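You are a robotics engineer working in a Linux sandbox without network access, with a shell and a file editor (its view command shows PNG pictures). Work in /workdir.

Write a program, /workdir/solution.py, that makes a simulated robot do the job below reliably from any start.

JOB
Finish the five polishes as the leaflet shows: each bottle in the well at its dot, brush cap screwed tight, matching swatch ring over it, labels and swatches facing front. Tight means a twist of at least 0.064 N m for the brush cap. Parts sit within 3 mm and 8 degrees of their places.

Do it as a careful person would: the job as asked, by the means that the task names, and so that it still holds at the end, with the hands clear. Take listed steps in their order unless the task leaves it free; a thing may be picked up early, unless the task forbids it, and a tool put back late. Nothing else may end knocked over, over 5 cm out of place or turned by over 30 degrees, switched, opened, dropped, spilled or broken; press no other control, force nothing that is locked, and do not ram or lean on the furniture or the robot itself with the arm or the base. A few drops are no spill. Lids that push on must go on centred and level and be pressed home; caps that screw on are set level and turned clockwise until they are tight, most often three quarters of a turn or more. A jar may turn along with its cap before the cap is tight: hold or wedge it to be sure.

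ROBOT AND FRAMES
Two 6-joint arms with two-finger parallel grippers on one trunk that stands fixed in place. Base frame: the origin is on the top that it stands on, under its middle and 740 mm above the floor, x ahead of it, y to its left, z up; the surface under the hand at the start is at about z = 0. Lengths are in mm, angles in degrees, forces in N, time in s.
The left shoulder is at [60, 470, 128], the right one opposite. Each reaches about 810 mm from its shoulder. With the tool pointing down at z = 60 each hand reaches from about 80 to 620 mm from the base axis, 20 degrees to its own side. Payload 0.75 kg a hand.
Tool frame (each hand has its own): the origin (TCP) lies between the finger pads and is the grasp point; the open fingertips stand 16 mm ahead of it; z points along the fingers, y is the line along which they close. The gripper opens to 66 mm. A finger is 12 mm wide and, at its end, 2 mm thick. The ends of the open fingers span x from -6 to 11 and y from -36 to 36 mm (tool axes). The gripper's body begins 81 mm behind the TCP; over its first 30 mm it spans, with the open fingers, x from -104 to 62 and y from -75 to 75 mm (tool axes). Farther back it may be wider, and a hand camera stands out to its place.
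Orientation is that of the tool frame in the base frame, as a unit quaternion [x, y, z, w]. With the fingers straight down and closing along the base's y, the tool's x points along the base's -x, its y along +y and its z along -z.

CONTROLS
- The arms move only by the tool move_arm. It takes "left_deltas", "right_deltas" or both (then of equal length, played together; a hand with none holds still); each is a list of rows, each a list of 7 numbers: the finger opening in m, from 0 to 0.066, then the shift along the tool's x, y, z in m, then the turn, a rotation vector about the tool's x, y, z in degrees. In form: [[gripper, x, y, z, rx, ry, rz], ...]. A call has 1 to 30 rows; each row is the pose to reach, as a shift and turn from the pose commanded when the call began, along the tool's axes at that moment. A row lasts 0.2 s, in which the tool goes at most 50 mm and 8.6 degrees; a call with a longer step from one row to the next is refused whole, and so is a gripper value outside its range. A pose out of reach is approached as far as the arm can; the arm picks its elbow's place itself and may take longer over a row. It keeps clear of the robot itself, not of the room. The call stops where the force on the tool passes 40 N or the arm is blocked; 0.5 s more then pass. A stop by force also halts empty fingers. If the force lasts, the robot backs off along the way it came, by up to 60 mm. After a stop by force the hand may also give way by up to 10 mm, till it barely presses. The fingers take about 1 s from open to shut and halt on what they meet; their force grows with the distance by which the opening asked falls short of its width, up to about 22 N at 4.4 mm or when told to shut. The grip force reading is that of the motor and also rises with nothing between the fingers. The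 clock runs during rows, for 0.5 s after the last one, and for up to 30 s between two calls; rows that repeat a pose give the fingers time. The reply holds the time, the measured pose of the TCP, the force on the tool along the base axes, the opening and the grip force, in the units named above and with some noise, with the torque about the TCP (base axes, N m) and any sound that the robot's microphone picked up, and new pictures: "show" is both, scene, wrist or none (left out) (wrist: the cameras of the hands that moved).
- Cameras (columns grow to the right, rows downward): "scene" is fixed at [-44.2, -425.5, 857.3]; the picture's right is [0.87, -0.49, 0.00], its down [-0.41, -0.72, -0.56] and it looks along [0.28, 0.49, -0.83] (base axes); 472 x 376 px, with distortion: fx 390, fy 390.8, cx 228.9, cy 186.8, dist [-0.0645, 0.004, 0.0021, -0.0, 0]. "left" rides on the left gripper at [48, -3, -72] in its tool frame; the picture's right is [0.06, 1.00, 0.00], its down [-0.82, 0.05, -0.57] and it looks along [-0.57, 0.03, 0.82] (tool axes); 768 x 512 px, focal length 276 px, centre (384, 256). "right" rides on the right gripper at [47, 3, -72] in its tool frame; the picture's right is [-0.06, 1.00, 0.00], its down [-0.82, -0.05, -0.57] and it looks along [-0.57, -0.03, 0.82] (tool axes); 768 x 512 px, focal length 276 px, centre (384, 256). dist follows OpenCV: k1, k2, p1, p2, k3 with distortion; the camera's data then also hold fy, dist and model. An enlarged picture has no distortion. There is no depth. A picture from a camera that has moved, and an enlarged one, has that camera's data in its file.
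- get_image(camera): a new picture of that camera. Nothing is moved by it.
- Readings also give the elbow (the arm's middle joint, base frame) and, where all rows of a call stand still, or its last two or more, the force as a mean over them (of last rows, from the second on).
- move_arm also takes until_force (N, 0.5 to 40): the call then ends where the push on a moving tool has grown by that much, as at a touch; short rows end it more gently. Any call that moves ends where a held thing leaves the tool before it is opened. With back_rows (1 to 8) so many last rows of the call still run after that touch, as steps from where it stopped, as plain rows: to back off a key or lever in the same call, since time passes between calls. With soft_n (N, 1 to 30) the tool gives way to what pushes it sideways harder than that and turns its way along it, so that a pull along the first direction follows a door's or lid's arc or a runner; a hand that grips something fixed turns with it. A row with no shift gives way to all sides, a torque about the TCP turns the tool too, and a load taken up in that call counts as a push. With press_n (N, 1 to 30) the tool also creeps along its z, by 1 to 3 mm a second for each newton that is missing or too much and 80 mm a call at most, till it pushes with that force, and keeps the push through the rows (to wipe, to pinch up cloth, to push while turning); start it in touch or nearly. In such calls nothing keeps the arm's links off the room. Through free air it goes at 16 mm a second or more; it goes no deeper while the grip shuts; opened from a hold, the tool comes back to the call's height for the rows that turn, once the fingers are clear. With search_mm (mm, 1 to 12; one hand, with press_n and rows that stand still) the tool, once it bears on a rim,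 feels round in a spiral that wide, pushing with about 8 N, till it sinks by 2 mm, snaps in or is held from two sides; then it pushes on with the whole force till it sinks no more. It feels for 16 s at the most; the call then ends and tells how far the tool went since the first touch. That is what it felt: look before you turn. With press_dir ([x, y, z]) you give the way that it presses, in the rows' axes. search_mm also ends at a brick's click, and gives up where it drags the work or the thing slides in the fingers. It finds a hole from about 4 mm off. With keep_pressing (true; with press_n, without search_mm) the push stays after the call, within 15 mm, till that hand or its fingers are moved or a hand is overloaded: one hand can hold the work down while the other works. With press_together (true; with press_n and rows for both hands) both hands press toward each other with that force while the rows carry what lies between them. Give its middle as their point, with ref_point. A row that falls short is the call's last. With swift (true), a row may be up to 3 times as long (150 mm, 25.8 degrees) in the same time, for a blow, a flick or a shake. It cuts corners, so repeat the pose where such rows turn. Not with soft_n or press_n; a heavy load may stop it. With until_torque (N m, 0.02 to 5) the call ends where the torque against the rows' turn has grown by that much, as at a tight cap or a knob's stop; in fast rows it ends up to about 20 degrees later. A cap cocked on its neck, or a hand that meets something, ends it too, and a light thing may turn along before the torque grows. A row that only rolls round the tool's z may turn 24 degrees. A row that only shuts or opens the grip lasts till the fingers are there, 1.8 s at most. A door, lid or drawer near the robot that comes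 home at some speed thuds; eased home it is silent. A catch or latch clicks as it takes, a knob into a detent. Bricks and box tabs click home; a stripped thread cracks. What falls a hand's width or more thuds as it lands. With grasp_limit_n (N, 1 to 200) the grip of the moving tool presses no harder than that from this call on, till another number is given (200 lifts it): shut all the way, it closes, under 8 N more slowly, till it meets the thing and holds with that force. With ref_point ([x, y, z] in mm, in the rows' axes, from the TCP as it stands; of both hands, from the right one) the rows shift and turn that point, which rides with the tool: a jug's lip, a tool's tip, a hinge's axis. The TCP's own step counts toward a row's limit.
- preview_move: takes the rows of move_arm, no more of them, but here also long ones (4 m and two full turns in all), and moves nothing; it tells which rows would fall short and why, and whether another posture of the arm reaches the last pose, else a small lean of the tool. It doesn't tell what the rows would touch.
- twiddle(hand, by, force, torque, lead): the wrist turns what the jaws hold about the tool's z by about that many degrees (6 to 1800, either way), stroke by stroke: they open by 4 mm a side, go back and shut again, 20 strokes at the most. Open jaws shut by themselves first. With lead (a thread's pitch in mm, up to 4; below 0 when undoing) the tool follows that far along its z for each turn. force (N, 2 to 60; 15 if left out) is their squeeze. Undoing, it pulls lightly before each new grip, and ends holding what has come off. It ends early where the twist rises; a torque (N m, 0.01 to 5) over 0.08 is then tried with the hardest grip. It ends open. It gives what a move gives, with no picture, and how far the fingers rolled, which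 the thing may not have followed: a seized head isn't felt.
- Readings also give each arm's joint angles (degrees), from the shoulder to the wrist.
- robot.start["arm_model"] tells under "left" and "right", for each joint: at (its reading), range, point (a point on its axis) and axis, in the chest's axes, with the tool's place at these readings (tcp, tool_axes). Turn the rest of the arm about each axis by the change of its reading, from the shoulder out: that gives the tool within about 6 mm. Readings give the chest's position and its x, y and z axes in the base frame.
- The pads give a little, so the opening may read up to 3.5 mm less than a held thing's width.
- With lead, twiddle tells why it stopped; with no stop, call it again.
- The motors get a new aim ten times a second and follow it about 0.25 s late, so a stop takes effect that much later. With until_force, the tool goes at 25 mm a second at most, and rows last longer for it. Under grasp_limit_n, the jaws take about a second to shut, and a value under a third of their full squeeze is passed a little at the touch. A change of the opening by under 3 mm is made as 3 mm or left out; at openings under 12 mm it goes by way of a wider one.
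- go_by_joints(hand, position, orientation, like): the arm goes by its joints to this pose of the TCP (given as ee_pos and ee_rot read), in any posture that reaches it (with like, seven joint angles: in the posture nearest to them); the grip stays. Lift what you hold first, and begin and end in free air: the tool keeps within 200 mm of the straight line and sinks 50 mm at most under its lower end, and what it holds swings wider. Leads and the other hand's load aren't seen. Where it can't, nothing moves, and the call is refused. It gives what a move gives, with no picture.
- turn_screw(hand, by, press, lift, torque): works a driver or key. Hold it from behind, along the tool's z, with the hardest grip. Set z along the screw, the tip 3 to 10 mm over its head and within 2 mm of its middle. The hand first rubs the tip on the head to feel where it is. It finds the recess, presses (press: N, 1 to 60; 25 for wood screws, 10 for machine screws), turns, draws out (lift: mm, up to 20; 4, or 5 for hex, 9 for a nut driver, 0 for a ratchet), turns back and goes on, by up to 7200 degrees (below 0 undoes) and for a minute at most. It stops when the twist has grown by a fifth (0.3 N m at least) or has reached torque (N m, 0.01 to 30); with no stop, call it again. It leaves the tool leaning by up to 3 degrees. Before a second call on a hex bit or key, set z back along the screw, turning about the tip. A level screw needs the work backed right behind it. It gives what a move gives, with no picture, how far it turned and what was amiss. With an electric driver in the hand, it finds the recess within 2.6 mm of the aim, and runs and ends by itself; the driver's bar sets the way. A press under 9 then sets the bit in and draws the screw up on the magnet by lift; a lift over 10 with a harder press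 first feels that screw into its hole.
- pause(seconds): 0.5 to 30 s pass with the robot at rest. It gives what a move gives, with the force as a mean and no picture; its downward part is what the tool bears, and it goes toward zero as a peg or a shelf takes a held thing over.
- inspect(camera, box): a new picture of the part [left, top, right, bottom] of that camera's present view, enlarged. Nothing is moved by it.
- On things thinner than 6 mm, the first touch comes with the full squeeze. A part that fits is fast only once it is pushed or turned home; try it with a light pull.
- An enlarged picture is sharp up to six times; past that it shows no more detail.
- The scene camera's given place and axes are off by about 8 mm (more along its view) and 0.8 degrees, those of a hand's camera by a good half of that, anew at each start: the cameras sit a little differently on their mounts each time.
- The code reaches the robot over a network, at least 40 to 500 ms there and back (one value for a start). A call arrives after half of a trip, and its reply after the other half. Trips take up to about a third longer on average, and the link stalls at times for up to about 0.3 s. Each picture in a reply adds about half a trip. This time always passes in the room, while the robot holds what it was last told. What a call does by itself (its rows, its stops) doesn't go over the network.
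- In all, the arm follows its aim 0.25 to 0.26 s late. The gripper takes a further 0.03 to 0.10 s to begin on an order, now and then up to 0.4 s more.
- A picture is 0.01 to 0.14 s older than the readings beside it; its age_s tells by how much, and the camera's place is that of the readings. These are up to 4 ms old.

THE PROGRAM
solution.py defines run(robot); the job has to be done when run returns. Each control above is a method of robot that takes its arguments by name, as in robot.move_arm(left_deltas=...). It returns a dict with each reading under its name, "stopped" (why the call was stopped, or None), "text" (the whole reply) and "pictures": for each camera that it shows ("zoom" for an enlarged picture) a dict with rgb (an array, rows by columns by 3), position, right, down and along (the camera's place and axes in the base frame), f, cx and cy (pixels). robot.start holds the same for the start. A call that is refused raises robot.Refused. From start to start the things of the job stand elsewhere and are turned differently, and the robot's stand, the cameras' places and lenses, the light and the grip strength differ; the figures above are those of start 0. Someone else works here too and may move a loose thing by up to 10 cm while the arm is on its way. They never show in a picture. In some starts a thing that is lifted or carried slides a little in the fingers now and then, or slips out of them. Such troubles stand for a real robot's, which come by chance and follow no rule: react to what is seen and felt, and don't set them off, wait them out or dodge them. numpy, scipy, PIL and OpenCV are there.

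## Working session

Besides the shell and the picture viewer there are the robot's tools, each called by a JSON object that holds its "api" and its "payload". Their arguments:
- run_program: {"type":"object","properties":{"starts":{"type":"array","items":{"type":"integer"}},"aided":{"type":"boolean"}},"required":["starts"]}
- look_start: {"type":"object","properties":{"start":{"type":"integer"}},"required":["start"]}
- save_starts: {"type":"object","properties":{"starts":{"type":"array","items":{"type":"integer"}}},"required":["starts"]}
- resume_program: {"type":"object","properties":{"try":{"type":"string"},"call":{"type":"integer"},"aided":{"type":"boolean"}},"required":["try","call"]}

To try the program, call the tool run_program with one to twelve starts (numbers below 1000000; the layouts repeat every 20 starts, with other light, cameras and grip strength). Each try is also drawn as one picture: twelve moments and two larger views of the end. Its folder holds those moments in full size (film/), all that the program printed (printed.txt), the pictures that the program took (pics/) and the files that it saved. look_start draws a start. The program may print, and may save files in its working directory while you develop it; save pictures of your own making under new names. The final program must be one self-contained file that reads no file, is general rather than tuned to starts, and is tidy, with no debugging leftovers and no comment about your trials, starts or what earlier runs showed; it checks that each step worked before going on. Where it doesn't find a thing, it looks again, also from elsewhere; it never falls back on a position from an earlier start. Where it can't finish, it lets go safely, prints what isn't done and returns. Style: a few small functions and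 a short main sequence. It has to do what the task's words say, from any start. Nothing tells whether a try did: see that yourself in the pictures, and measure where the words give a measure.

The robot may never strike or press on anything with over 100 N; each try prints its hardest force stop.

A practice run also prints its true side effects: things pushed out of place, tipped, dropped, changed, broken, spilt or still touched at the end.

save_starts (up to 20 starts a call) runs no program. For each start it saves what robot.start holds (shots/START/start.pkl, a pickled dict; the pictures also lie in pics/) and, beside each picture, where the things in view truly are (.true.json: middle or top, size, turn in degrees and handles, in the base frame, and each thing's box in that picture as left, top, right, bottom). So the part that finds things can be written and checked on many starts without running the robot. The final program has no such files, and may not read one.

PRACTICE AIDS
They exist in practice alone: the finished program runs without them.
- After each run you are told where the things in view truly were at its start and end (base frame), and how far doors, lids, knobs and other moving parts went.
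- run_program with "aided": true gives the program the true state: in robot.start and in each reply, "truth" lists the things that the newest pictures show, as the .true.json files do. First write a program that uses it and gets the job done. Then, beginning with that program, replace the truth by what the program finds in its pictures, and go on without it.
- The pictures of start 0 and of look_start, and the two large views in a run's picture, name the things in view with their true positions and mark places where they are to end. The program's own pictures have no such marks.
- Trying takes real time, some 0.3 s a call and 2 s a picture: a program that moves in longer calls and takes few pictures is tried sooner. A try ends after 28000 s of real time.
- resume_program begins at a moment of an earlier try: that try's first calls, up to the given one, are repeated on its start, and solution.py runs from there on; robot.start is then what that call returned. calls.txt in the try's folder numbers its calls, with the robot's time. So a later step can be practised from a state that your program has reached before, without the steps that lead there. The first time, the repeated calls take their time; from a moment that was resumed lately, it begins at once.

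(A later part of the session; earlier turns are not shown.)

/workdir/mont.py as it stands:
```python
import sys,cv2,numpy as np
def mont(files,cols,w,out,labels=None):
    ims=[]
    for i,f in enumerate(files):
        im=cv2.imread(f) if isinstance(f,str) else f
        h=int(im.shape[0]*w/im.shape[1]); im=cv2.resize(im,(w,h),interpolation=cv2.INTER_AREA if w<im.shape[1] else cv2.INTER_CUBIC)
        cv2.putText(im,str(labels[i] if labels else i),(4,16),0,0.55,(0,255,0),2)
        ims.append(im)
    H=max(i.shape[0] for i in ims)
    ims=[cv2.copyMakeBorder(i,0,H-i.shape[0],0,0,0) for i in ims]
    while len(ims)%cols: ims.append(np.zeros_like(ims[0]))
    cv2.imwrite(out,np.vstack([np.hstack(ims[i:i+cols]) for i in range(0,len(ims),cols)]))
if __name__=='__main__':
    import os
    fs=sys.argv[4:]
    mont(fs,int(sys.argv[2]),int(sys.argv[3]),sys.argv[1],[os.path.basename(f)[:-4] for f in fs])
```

View /workdir/view/scenes.png

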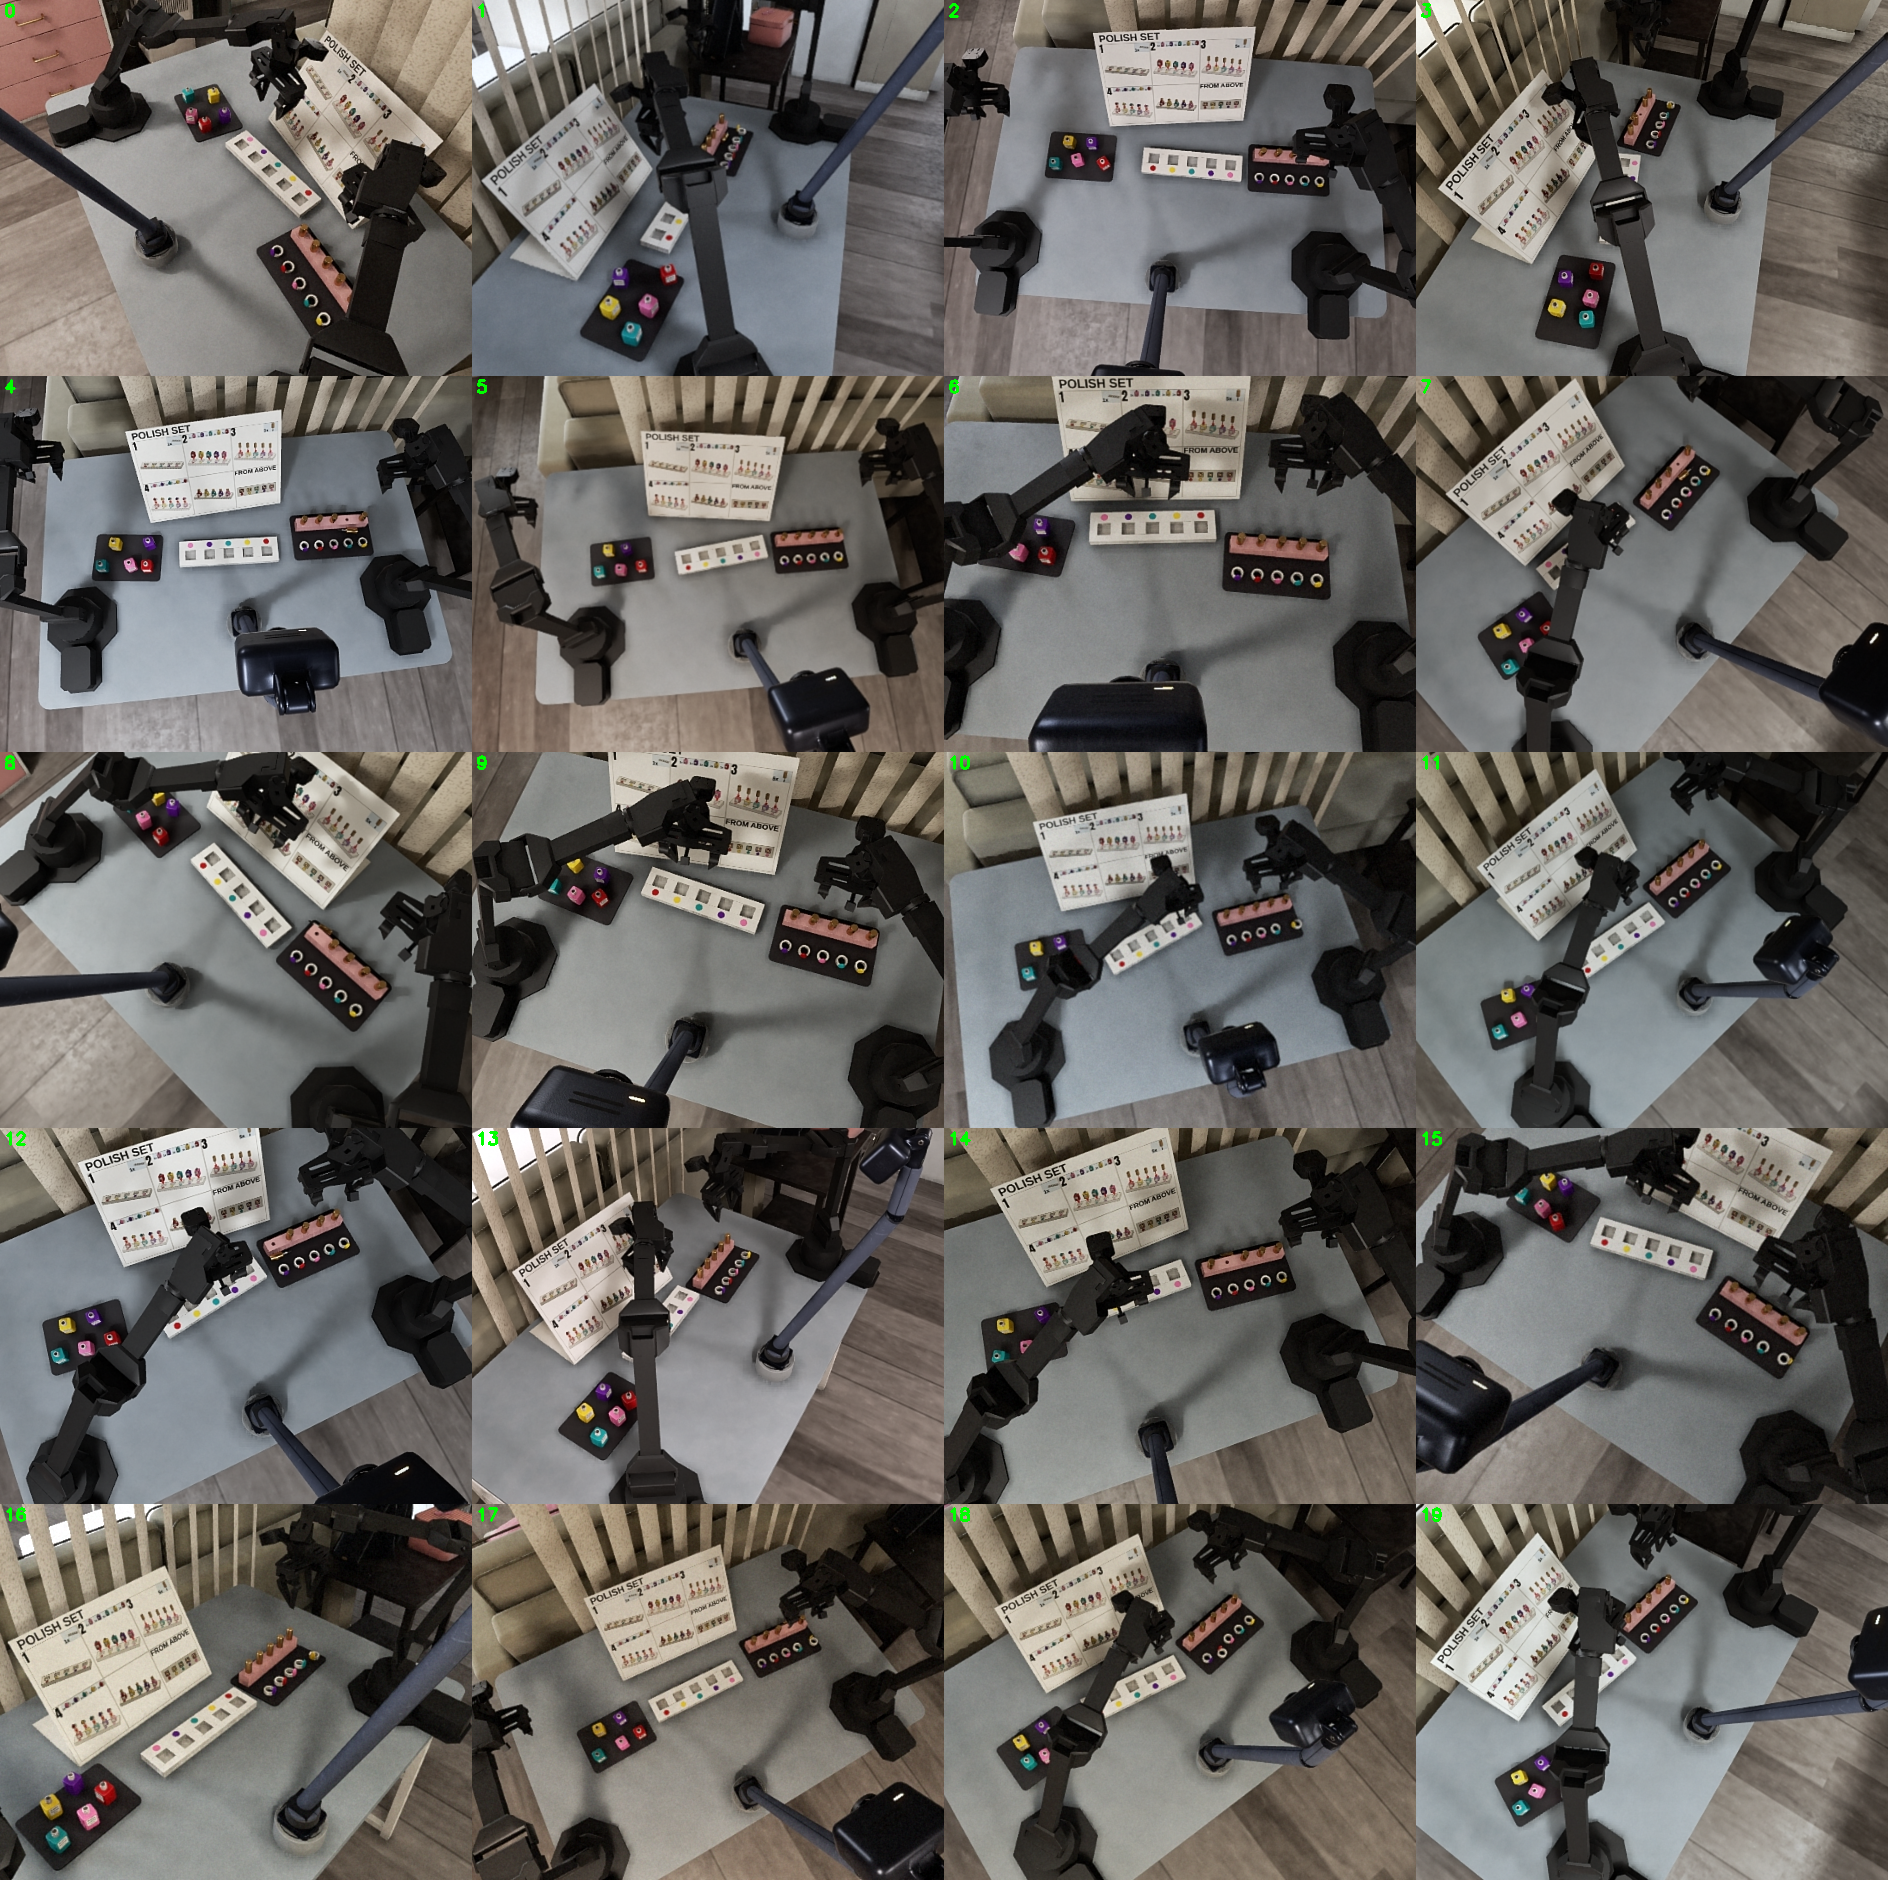

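```bash
cd /workdir; python3 -c "
from mont import mont
mont([f'shots/{s}/pics/000_right.png' for s in [1,2,3,4,7,8,12,14,17,18,16,10]],3,640,'view/r.png',[1,2,3,4,7,8,12,14,17,18,16,10])
"
cat > solution.py <<'E'
import numpy as np
def run(robot):
    r=robot.inspect(camera='scene',box=[140,25,320,135]); print(r['text'])
    r=robot.inspect(camera='scene',box=[145,35,235,90])
    r=robot.inspect(camera='scene',box=[220,35,310,90])
    r=robot.inspect(camera='scene',box=[150,75,240,130])
    r=robot.inspect(camera='scene',box=[220,75,310,130])
    r=robot.inspect(camera='scene',box=[300,135,390,200])
    r=robot.inspect(camera='scene',box=[95,125,180,190])
    print({k:(v if k!='rgb' else v.shape) for k,v in r['pictures']['zoom'].items()})
    print(r.keys())
    print(dir(robot))
E
```

```text
(no output)
```

View /workdir/view/r.png

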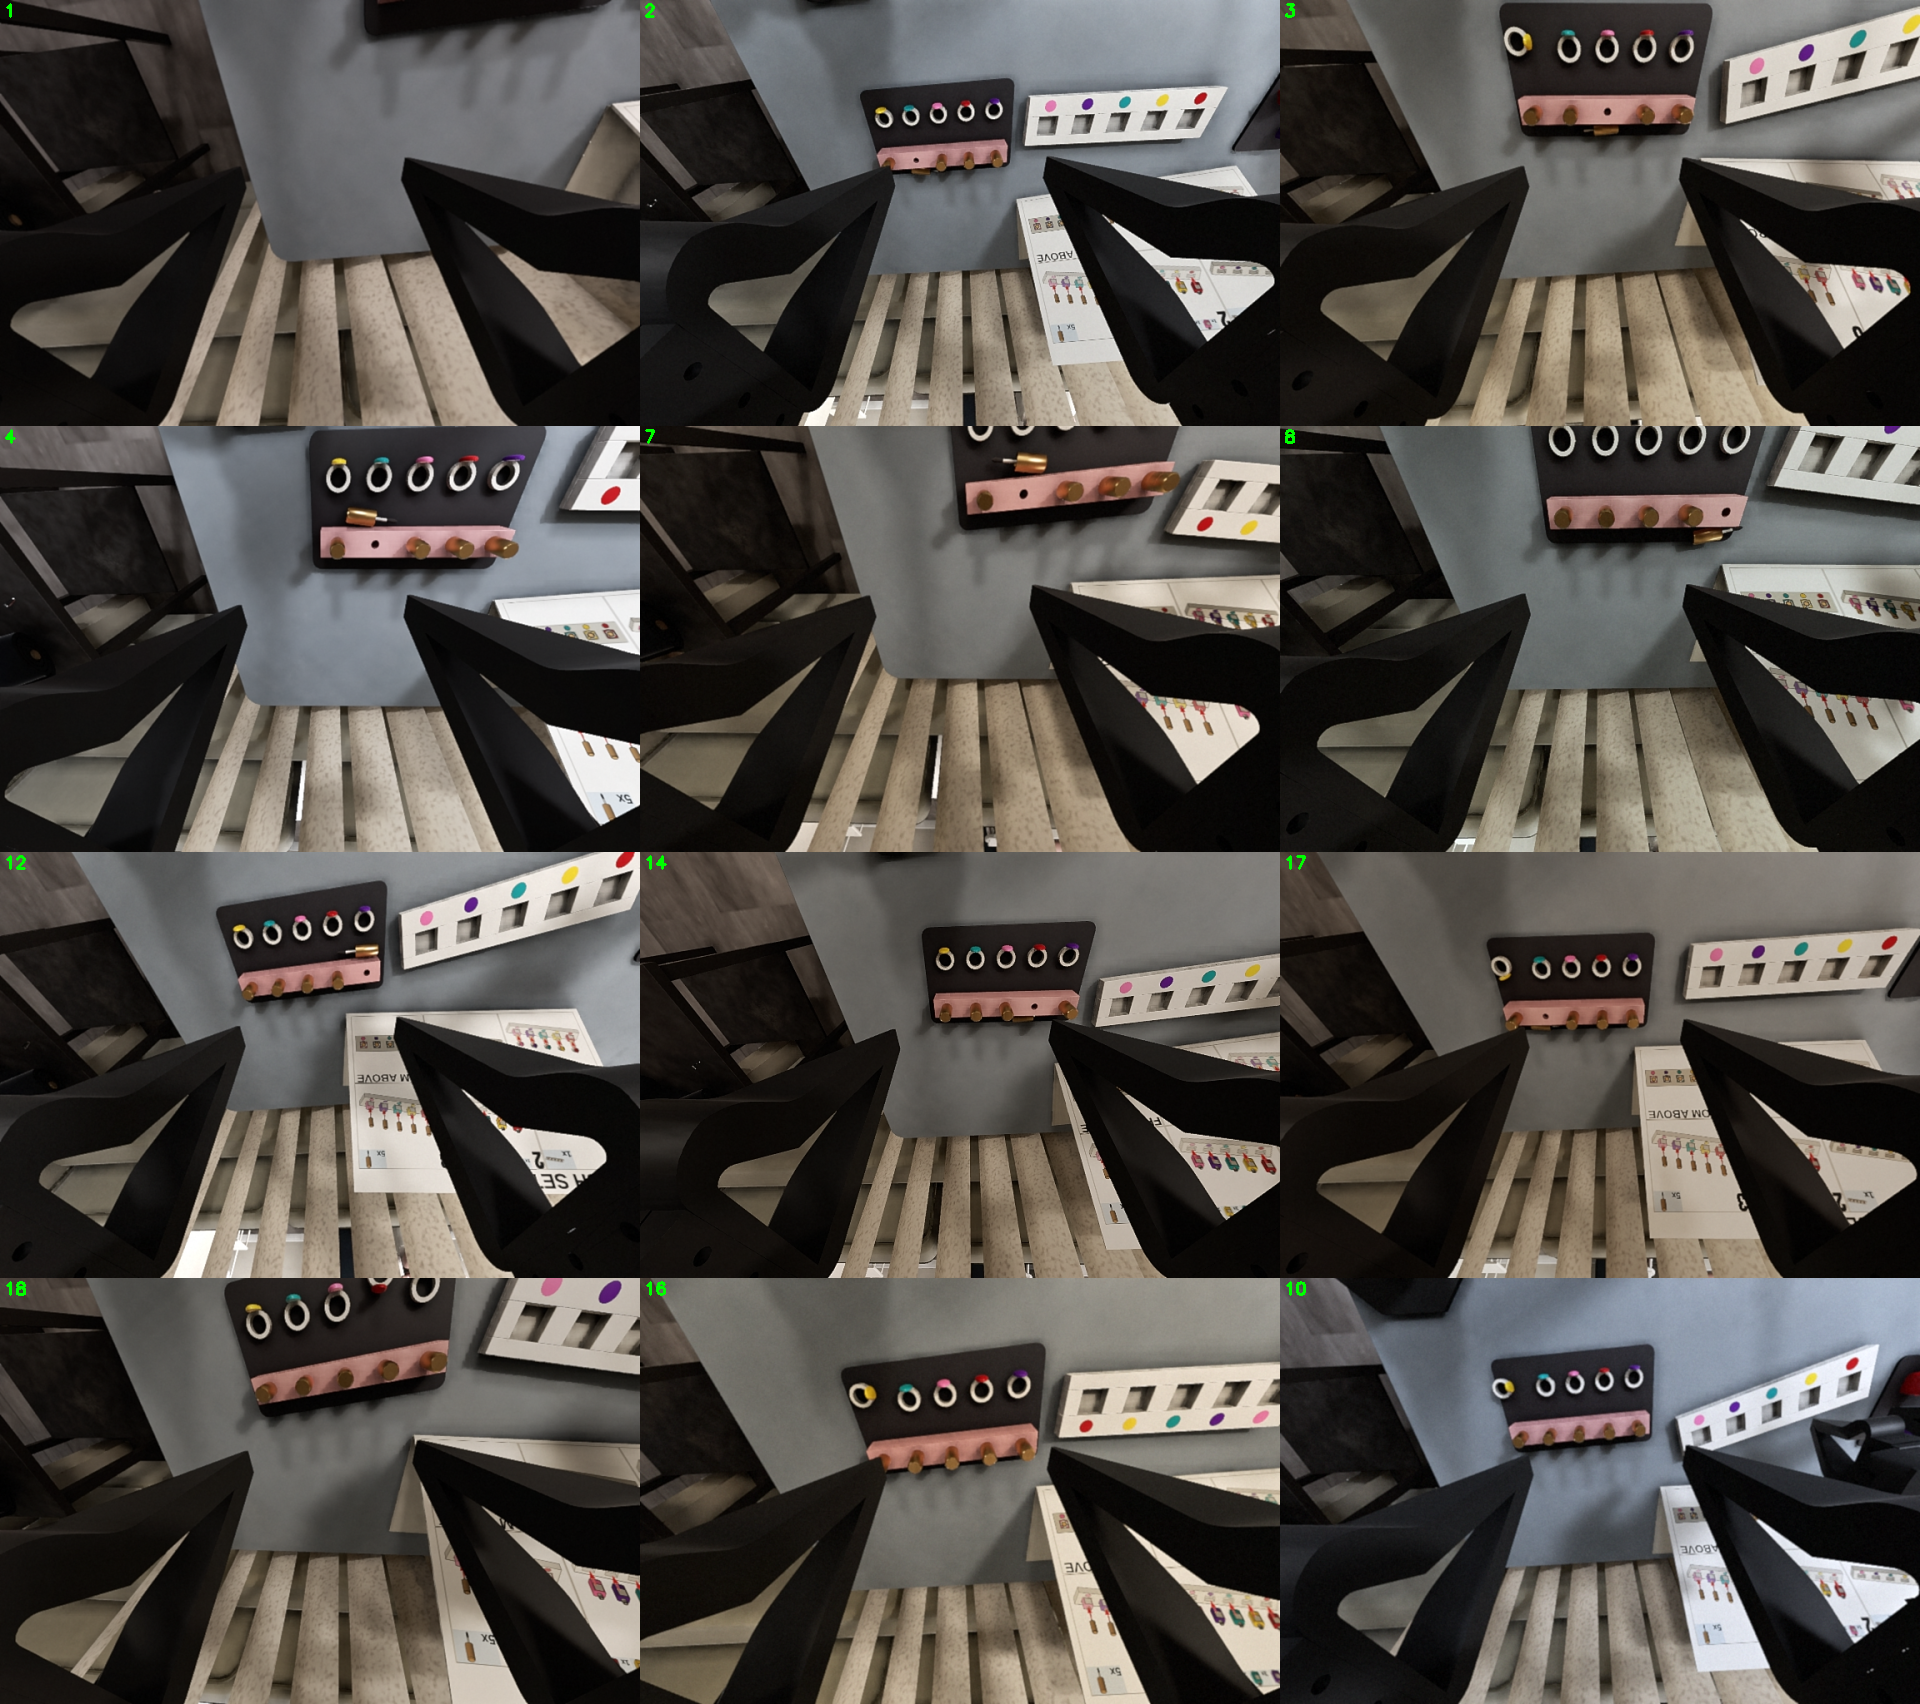

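{"api": "run_program", "payload": {"starts": [2], "aided": true}}

```text
start 2: the program ran to its end; ended at 1 s after 7 calls; force stops 0; side effects: none; picture: runs/003_start2/film.png
truly, at the start (base frame, mm): house color rack middle [340.0, -64.0, 11.0], turned -91.0 degrees; house polish bottle middle [312.0, 348.0, 30.0], turned -84.0 degrees; house polish bottle middle [328.0, 281.0, 30.0], turned 111.0 degrees; house polish bottle middle [322.0, 201.0, 30.0], turned -53.0 degrees; house polish bottle middle [383.0, 314.0, 30.0], turned -95.0 degrees; house polish bottle middle [382.0, 243.0, 30.0], turned -81.0 degrees; swatch ring middle [311.0, -268.0, 19.0], turned -90.0 degrees; swatch ring middle [311.0, -314.0, 19.0], turned -90.0 degrees; swatch ring middle [311.0, -360.0, 19.0], turned -90.0 degrees; swatch ring middle [311.0, -406.0, 19.0], turned -90.0 degrees; swatch ring middle [311.0, -452.0, 19.0], turned -90.0 degrees; brush cap middle [380.0, -268.0, 41.0], turned -90.0 degrees; brush cap middle [380.0, -314.0, 41.0], turned -90.0 degrees; brush cap middle [380.0, -360.0, 41.0], turned -90.0 degrees; brush cap middle [411.0, -391.0, 15.0], turned -99.0 degrees; brush cap middle [380.0, -452.0, 41.0], turned -90.0 degrees
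truly, at the end (base frame, mm): house color rack middle [340.0, -64.0, 11.0], turned -91.0 degrees; house polish bottle middle [312.0, 348.0, 30.0], turned -84.0 degrees; house polish bottle middle [328.0, 281.0, 30.0], turned 111.0 degrees; house polish bottle middle [322.0, 201.0, 30.0], turned -53.0 degrees; house polish bottle middle [383.0, 314.0, 30.0], turned -95.0 degrees; house polish bottle middle [382.0, 243.0, 30.0], turned -81.0 degrees; swatch ring middle [311.0, -268.0, 19.0], turned -90.0 degrees; swatch ring middle [311.0, -314.0, 19.0], turned -90.0 degrees; swatch ring middle [311.0, -360.0, 19.0], turned -90.0 degrees; swatch ring middle [311.0, -406.0, 19.0], turned -90.0 degrees; swatch ring middle [311.0, -452.0, 19.0], turned -90.0 degrees; brush cap middle [380.0, -268.0, 41.0], turned -90.0 degrees; brush cap middle [380.0, -314.0, 41.0], turned -90.0 degrees; brush cap middle [380.0, -360.0, 41.0], turned -90.0 degrees; brush cap middle [411.0, -391.0, 15.0], turned -99.0 degrees; brush cap middle [380.0, -452.0, 41.0], turned -90.0 degrees
2.57 times; it has an f, cx and cy of its own
{'position': array([  32.1,  -30.9, 1089. ]), 'right': array([ 0.0661, -0.9978,  0.    ]), 'down': array([-0.9709, -0.0643, -0.2307]), 'along': array([ 0.2302,  0.0152, -0.973 ]), 'f': 2012.8, 'cx': 739.4, 'cy': 350.2, 'age_s': 0.071, 'rgb': (376, 472, 3)}
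dict_keys(['stopped', 'text', '5.46 times; it has an f, cx and cy of its own', 'truth', 'pictures'])
['Refused', '__class__', '__copy__', '__deepcopy__', '__delattr__', '__dict__', '__dir__', '__doc__', '__eq__', '__firstlineno__', '__format__', '__ge__', '__getattr__', '__getattribute__', '__getstate__', '__gt__', '__hash__', '__init__', '__init_subclass__', '__le__', '__lt__', '__module__', '__ne__', '__new__', '__reduce__', '__reduce_ex__', '__repr__', '__setattr__', '__sizeof__', '__static_attributes__', '__str__', '__subclasshook__', '__weakref__', '_answer', '_n', 'start']
```

```bash
cd /workdir; ls -R runs/003_start2; cat runs/003_start2/calls.txt; python3 mont.py view/a.png 3 640 runs/003_start2/pics/00[1-7]*zoom*.png
```

```text
runs/003_start2:
calls.txt
film
film.png
pics
printed.txt
solution.py

runs/003_start2/film:
00_0s.png
01_0s.png
02_0s.png
03_0s.png
04_0s.png
05_0s.png
06_1s.png
07_1s.png
08_1s.png
09_1s.png
10_1s.png
11_1s.png

runs/003_start2/pics:
000_left.json
000_left.png
000_right.json
000_right.png
000_scene.json
000_scene.png
001_zoom.json
001_zoom.png
002_zoom.json
002_zoom.png
003_zoom.json
003_zoom.png
004_zoom.json
004_zoom.png
005_zoom.json
005_zoom.png
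006_zoom.json
006_zoom.png
007_zoom.json
007_zoom.png
1 0.1 s inspect
2 0.2 s inspect
3 0.4 s inspect
4 0.5 s inspect
5 0.6 s inspect
6 0.8 s inspect
7 0.9 s inspect
```

View /workdir/view/a.png

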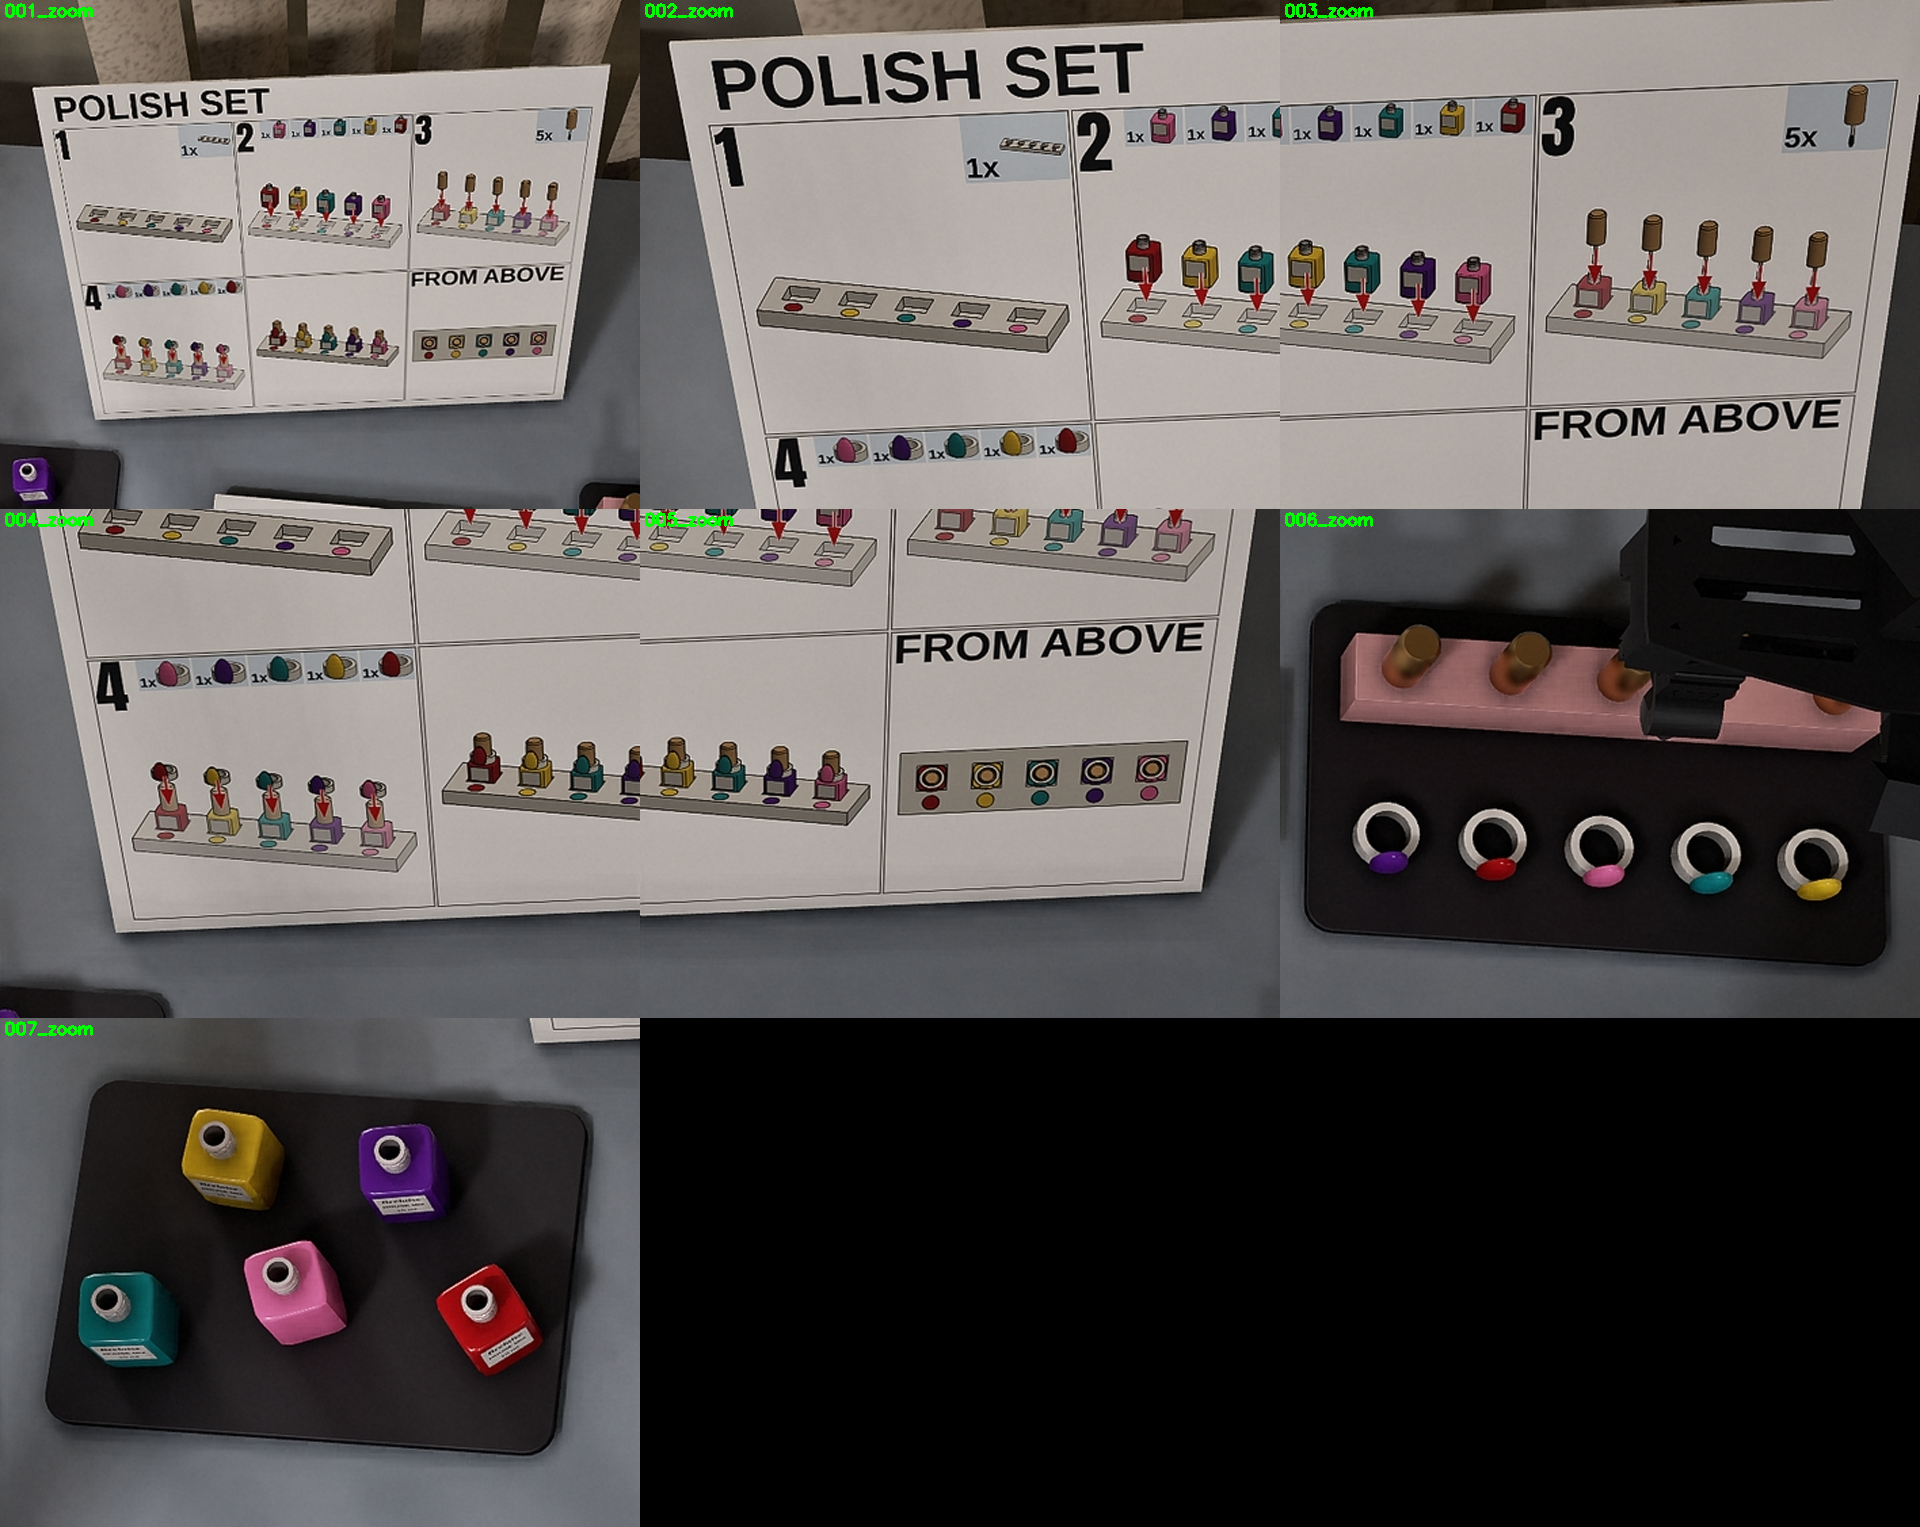

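View /workdir/runs/003_start2/film.png

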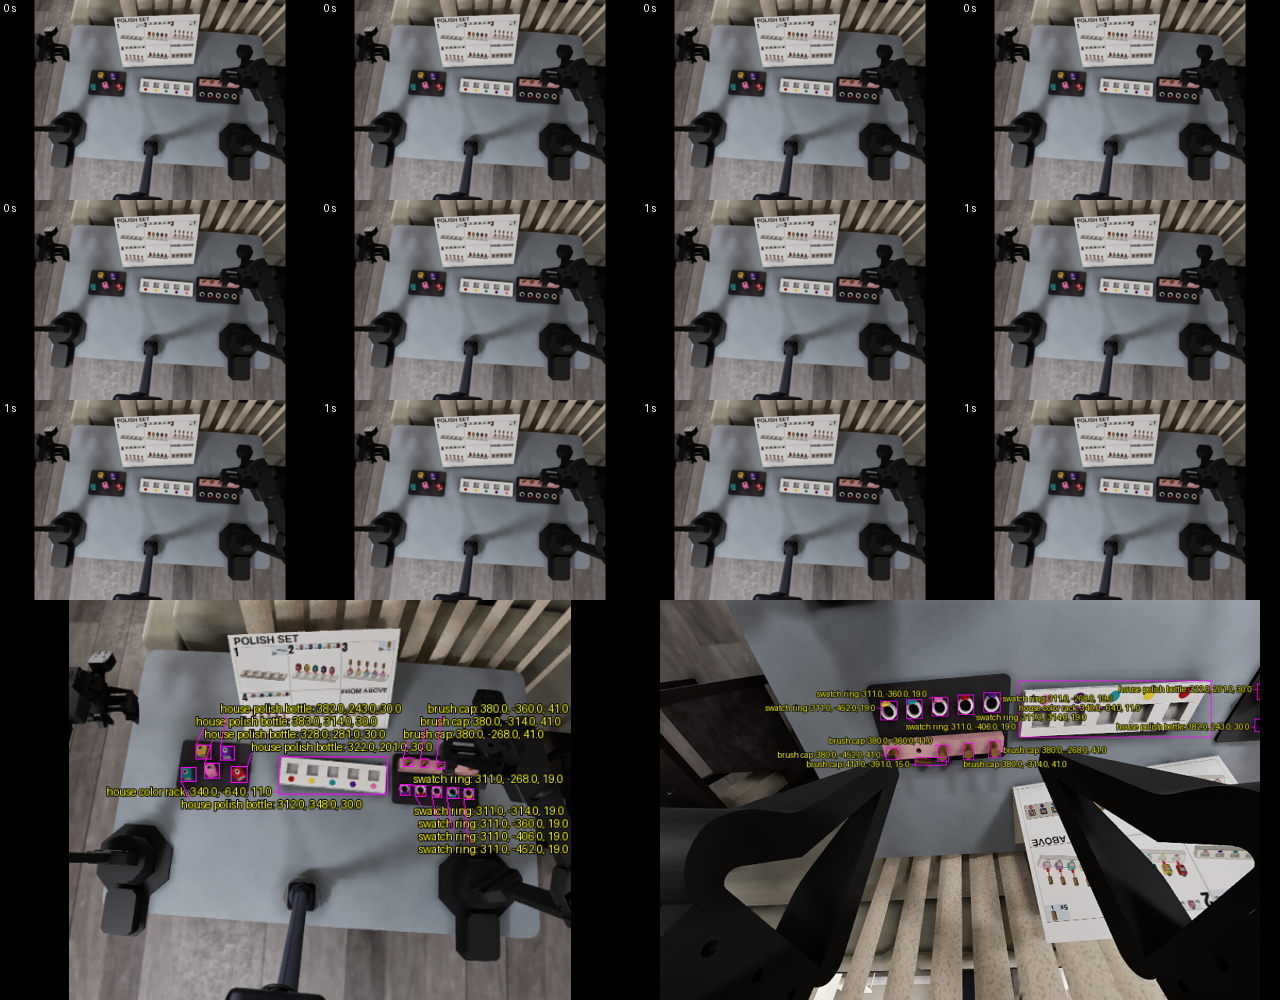

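```bash
cd /workdir; mkdir -p exp; cat > exp/base.py <<'E'
import numpy as np, pickle, cv2
from scipy.spatial.transform import Rotation as Rot
np.set_printoptions(precision=2,suppress=True,linewidth=160)
DOWN=np.diag([-1.,1,-1])
def Rz(a): return Rot.from_euler('z',a,degrees=True).as_matrix()
def Ry(a): return Rot.from_euler('y',a,degrees=True).as_matrix()
def Rx(a): return Rot.from_euler('x',a,degrees=True).as_matrix()
def rv(R): return Rot.from_matrix(R).as_rotvec(degrees=True)
def vr(v): return Rot.from_rotvec(v,degrees=True).as_matrix()
LOG=[]
class Arm:
    def __init__(s,robot,side):
        s.robot,s.side=robot,side; s.grip=66.; s.read(robot.start)
    def read(s,r):
        s.r=r; s.p=np.array(r[s.side+'_ee_pos']); s.R=Rot.from_quat(r[s.side+'_ee_rot']).as_matrix()
        s.gap=r[s.side+'_finger_gap']; s.F=np.array(r[s.side+'_force']); s.q=np.array(r[s.side+'_joint angles'])
    def rel(s,dp,dr=(0,0,0),v=40,w=8,hold=0,grip=None,**kw):
        if grip is not None: s.grip=grip
        dp=s.R.T@np.array(dp,float); dr=s.R.T@np.array(dr,float)
        n=int(max(1,np.ceil(np.linalg.norm(dp)/v),np.ceil(np.linalg.norm(dr)/w)))
        rows=[[s.grip/1e3,*(dp*k/n/1e3),*(dr*k/n)] for k in range(1,n+1)]
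        rows+=[rows[-1]]*hold
        r=s.robot.move_arm(**{s.side+'_deltas':[[float(x) for x in a] for a in rows]},**kw); s.read(r); return r
    def go(s,p,R,n=2,**kw):
        for i in range(n):
            r=s.rel(np.array(p)-s.p,rv(R@s.R.T),**kw)
            print(s.side,'go',np.array(p),'err',s.p-p,rv(s.R@R.T),'F',s.F,'q',s.q,r['stopped'],'t',r['t'])
    def pic(s,box=None):
        r=s.robot.inspect(camera=s.side,box=box) if box else s.robot.get_image(camera=s.side)
        pc=list(r['pictures'].values())[0]
        LOG.append(dict(side=s.side,p=s.p,R=s.R,q=s.q,gap=s.gap,pic=pc,truth=r.get('truth'),box=box))
        return pc
def dump(): pickle.dump(LOG,open('log.pkl','wb'))
E
cat > exp/e1.py <<'E'
def run(robot):
    L,R=Arm(robot,'left'),Arm(robot,'right')
    print(robot.start['truth'])
    R.go([340,-64,200],DOWN,3); R.pic(); print(R.r['text'])
    R.go([340,-64,110],DOWN,3); R.pic()
    R.pic([284,130,484,263])
    for d in [(1,0,0),(1,0,0),(1,0,0),(1,0,0),(-1,0,0),(-1,0,0),(-1,0,0),(-1,0,0),(-1,0,0),(-1,0,0),(-1,0,0),(-1,0,0),(0,1,0),(0,1,0),(0,1,0),(0,1,0),(0,1,0),(0,-1,0),(0,-1,0),(0,-1,0),(0,-1,0),(0,-1,0),(0,-1,0),(0,-1,0),(0,0,1),(0,0,1),(0,0,1),(0,0,1),(0,0,1),(0,0,-1),(0,0,-1),(0,0,-1),(0,0,-1),(0,0,-1),(0,0,-1),(0,0,0),(0,0,0),(0,0,0)]:
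        p=R.p; Q=R.R; r=R.rel(d); print(d,R.p-p,rv(R.R@Q.T),R.q,R.F,r['t'])
    R.go([340,-64,60],DOWN,2); R.pic()
    R.go([340,-64,130],DOWN,1)
    R.go([311,-360,130],DOWN,2); R.pic()
    R.go([311,-360,70],DOWN,2); R.pic()
    R.pic([309,120,459,220])
    R.go([311,-360,130],DOWN,1)
    R.go([411,-391,130],Rz(90)@DOWN,2); R.pic()
    R.go([411,-391,130],Rz(-90)@DOWN,2); R.pic()
    R.pic([284,130,484,263])
    R.rel((0,0,0),grip=18,hold=4); R.pic(); print(R.r['text'])
    R.rel((0,0,0),grip=0,hold=4); R.pic(); print(R.r['text'])
    L.go([340,281,160],DOWN,2); L.pic()
    L.go([328,281,90],DOWN,2); L.pic()
    L.go([328,281,90],Rz(90)@DOWN,2); L.pic()
    dump()
E
cat exp/base.py exp/e1.py > solution.py
```

```text
(no output)
```

{"api": "run_program", "payload": {"starts": [2], "aided": true}}

```text
start 2: the program ran to its end; ended at 68 s after 79 calls; force stops 0; side effects: none; picture: runs/004_start2/film.png
truly, at the start (base frame, mm): house color rack middle [340.0, -64.0, 11.0], turned -91.0 degrees; house polish bottle middle [312.0, 348.0, 30.0], turned -84.0 degrees; house polish bottle middle [328.0, 281.0, 30.0], turned 111.0 degrees; house polish bottle middle [322.0, 201.0, 30.0], turned -53.0 degrees; house polish bottle middle [383.0, 314.0, 30.0], turned -95.0 degrees; house polish bottle middle [382.0, 243.0, 30.0], turned -81.0 degrees; swatch ring middle [311.0, -268.0, 19.0], turned -90.0 degrees; swatch ring middle [311.0, -314.0, 19.0], turned -90.0 degrees; swatch ring middle [311.0, -360.0, 19.0], turned -90.0 degrees; swatch ring middle [311.0, -406.0, 19.0], turned -90.0 degrees; swatch ring middle [311.0, -452.0, 19.0], turned -90.0 degrees; brush cap middle [380.0, -268.0, 41.0], turned -90.0 degrees;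 brush cap middle [380.0, -314.0, 41.0], turned -90.0 degrees; brush cap middle [380.0, -360.0, 41.0], turned -90.0 degrees; brush cap middle [411.0, -391.0, 15.0], turned -99.0 degrees; brush cap middle [380.0, -452.0, 41.0], turned -90.0 degrees
truly, at the end (base frame, mm): house color rack middle [340.0, -64.0, 11.0], turned -91.0 degrees; house polish bottle middle [312.0, 348.0, 30.0], turned -84.0 degrees; house polish bottle middle [300.0, 292.0, 30.0], turned 103.0 degrees; house polish bottle middle [322.0, 201.0, 30.0], turned -53.0 degrees; house polish bottle middle [383.0, 314.0, 30.0], turned -95.0 degrees; house polish bottle middle [382.0, 243.0, 30.0], turned -81.0 degrees; swatch ring middle [311.0, -268.0, 19.0], turned -90.0 degrees; swatch ring middle [311.0, -314.0, 19.0], turned -90.0 degrees; swatch ring middle [311.0, -360.0, 19.0], turned -90.0 degrees; swatch ring middle [311.0, -406.0, 19.0], turned -90.0 degrees; swatch ring middle [311.0, -452.0, 19.0], turned -90.0 degrees; brush cap middle [380.0, -268.0, 41.0], turned -90.0 degrees; brush cap middle [380.0, -314.0, 41.0], turned -90.0 degrees; brush cap middle [380.0, -360.0, 41.0], turned -90.0 degrees; brush cap middle [411.0, -391.0, 15.0], turned -99.0 degrees; brush cap middle [380.0, -452.0, 41.0], turned -90.0 degrees
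[  12.7    3.4    0.   105.1    0.1   71.8 -175.4] None t 54.2
t: 56.7
left_ee_pos: [394.8, 470.7, 203.0]
left_ee_rot: [0.0, 1.0, -0.001, -0.007]
left_force: [2.4, 0.4, 1.2]
left_mean force: [2.19, 0.0, 1.45]
left_torque: [-0.07, 0.19, 0.0]
left_finger_gap: 65.9
left_grip_force: 0.2
left_joint angles: [-0.2, -3.8, 0.0, 99.3, 0.1, 85.4, -0.2]
left_elbow: [98.9, 470.0, 431.1]
right_ee_pos: [412.2, -390.2, 129.1]
right_ee_rot: [0.997, 0.071, -0.002, 0.003]
right_force: [1.6, 0.1, 1.5]
right_mean force: [1.59, 0.13, 1.32]
right_torque: [0.02, 0.2, 0.0]
right_finger_gap: 18.5
right_grip_force: 0.0
right_joint angles: [13.0, 3.4, 0.0, 105.1, -0.3, 71.8, -175.2]
right_elbow: [134.9, -453.1, 423.9]
right joints allow a turn about the tool's z of: [350.0, 0.0]
chest position: [-0.1, 0.2, 127.9]
chest axes: [[1.0, 0.0, 0.0], [0.0, 1.0, 0.0], [0.0, 0.0, 1.0]]
t: 58.9
left_ee_pos: [394.8, 470.7, 203.0]
left_ee_rot: [0.0, 1.0, -0.001, -0.007]
left_force: [1.3, 0.0, 2.1]
left_mean force: [2.06, 0.27, 1.36]
left_torque: [-0.05, 0.17, 0.03]
left_finger_gap: 65.9
left_grip_force: 0.0
left_joint angles: [-0.2, -3.8, 0.0, 99.3, 0.1, 85.4, -0.2]
left_elbow: [98.9, 470.0, 431.1]
right_ee_pos: [412.2, -390.2, 129.1]
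right_ee_rot: [0.997, 0.072, -0.002, 0.004]
right_force: [1.8, 0.5, 0.9]
right_mean force: [1.8, 0.05, 1.32]
right_torque: [0.01, 0.21, -0.01]
right_finger_gap: 0.0
right_grip_force: 20.9
right_joint angles: [13.0, 3.4, 0.0, 105.1, -0.4, 71.8, -175.1]
right_elbow: [134.9, -453.1, 423.9]
right joints allow a turn about the tool's z of: [350.0, 0.0]
chest position: [-0.1, 0.2, 127.9]
chest axes: [[1.0, 0.0, 0.0], [0.0, 1.0, 0.0], [0.0, 0.0, 1.0]]
left go [340 281 160] err [-1.9  0.2  0.3] [ 0.23  0.   -0.11] F [-3.6  2.   1. ] q [ 34.3  -2.7   0.  106.3  -0.2  76.6  34.2] None t 60.8
left go [340 281 160] err [-1.4  0.1 -1.4] [ 0.34  0.23 -0.11] F [-4.5  3.5 -0.6] q [ 34.3  -2.4   0.  106.3  -0.2  76.5  34.3] None t 61.6
left go [328 281  90] err [ 6.  -1.4  3.6] [-0.23 -0.69  0.23] F [ 1.7 -0.4  5. ] q [ 35.    0.7   0.  115.9  -0.2  62.8  35.2] None t 62.9
left go [328 281  90] err [-1.  -1.  -2.5] [ 0.11  0.11 -0.11] F [ 3.2 -2.3  0.2] q [ 35.5   0.7   0.  117.2   0.   62.3  35.3] None t 63.8
left go [328 281  90] err [-0.1  1.9 -2.5] [ 0.24  0.41 -0.32] F [ 4.8 -3.4 -3. ] q [ 34.9   0.7   0.  117.2   0.1  62.5 124.6] None t 66.9
left go [328 281  90] err [-0.2  2.2 -2.5] [0.24 0.41 0.49] F [ 2.8 -1.  -5.2] q [ 34.9   0.7   0.  117.2   0.   62.6 125.3] None t 67.7
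```

```bash
cd /workdir; ls runs/*
```

```text
runs/002_start1:
pics

runs/003_start2:
calls.txt
film
film.png
pics
printed.txt
solution.py

runs/004_start2:
calls.txt
film
film.png
log.pkl
pics
printed.txt
solution.py
```

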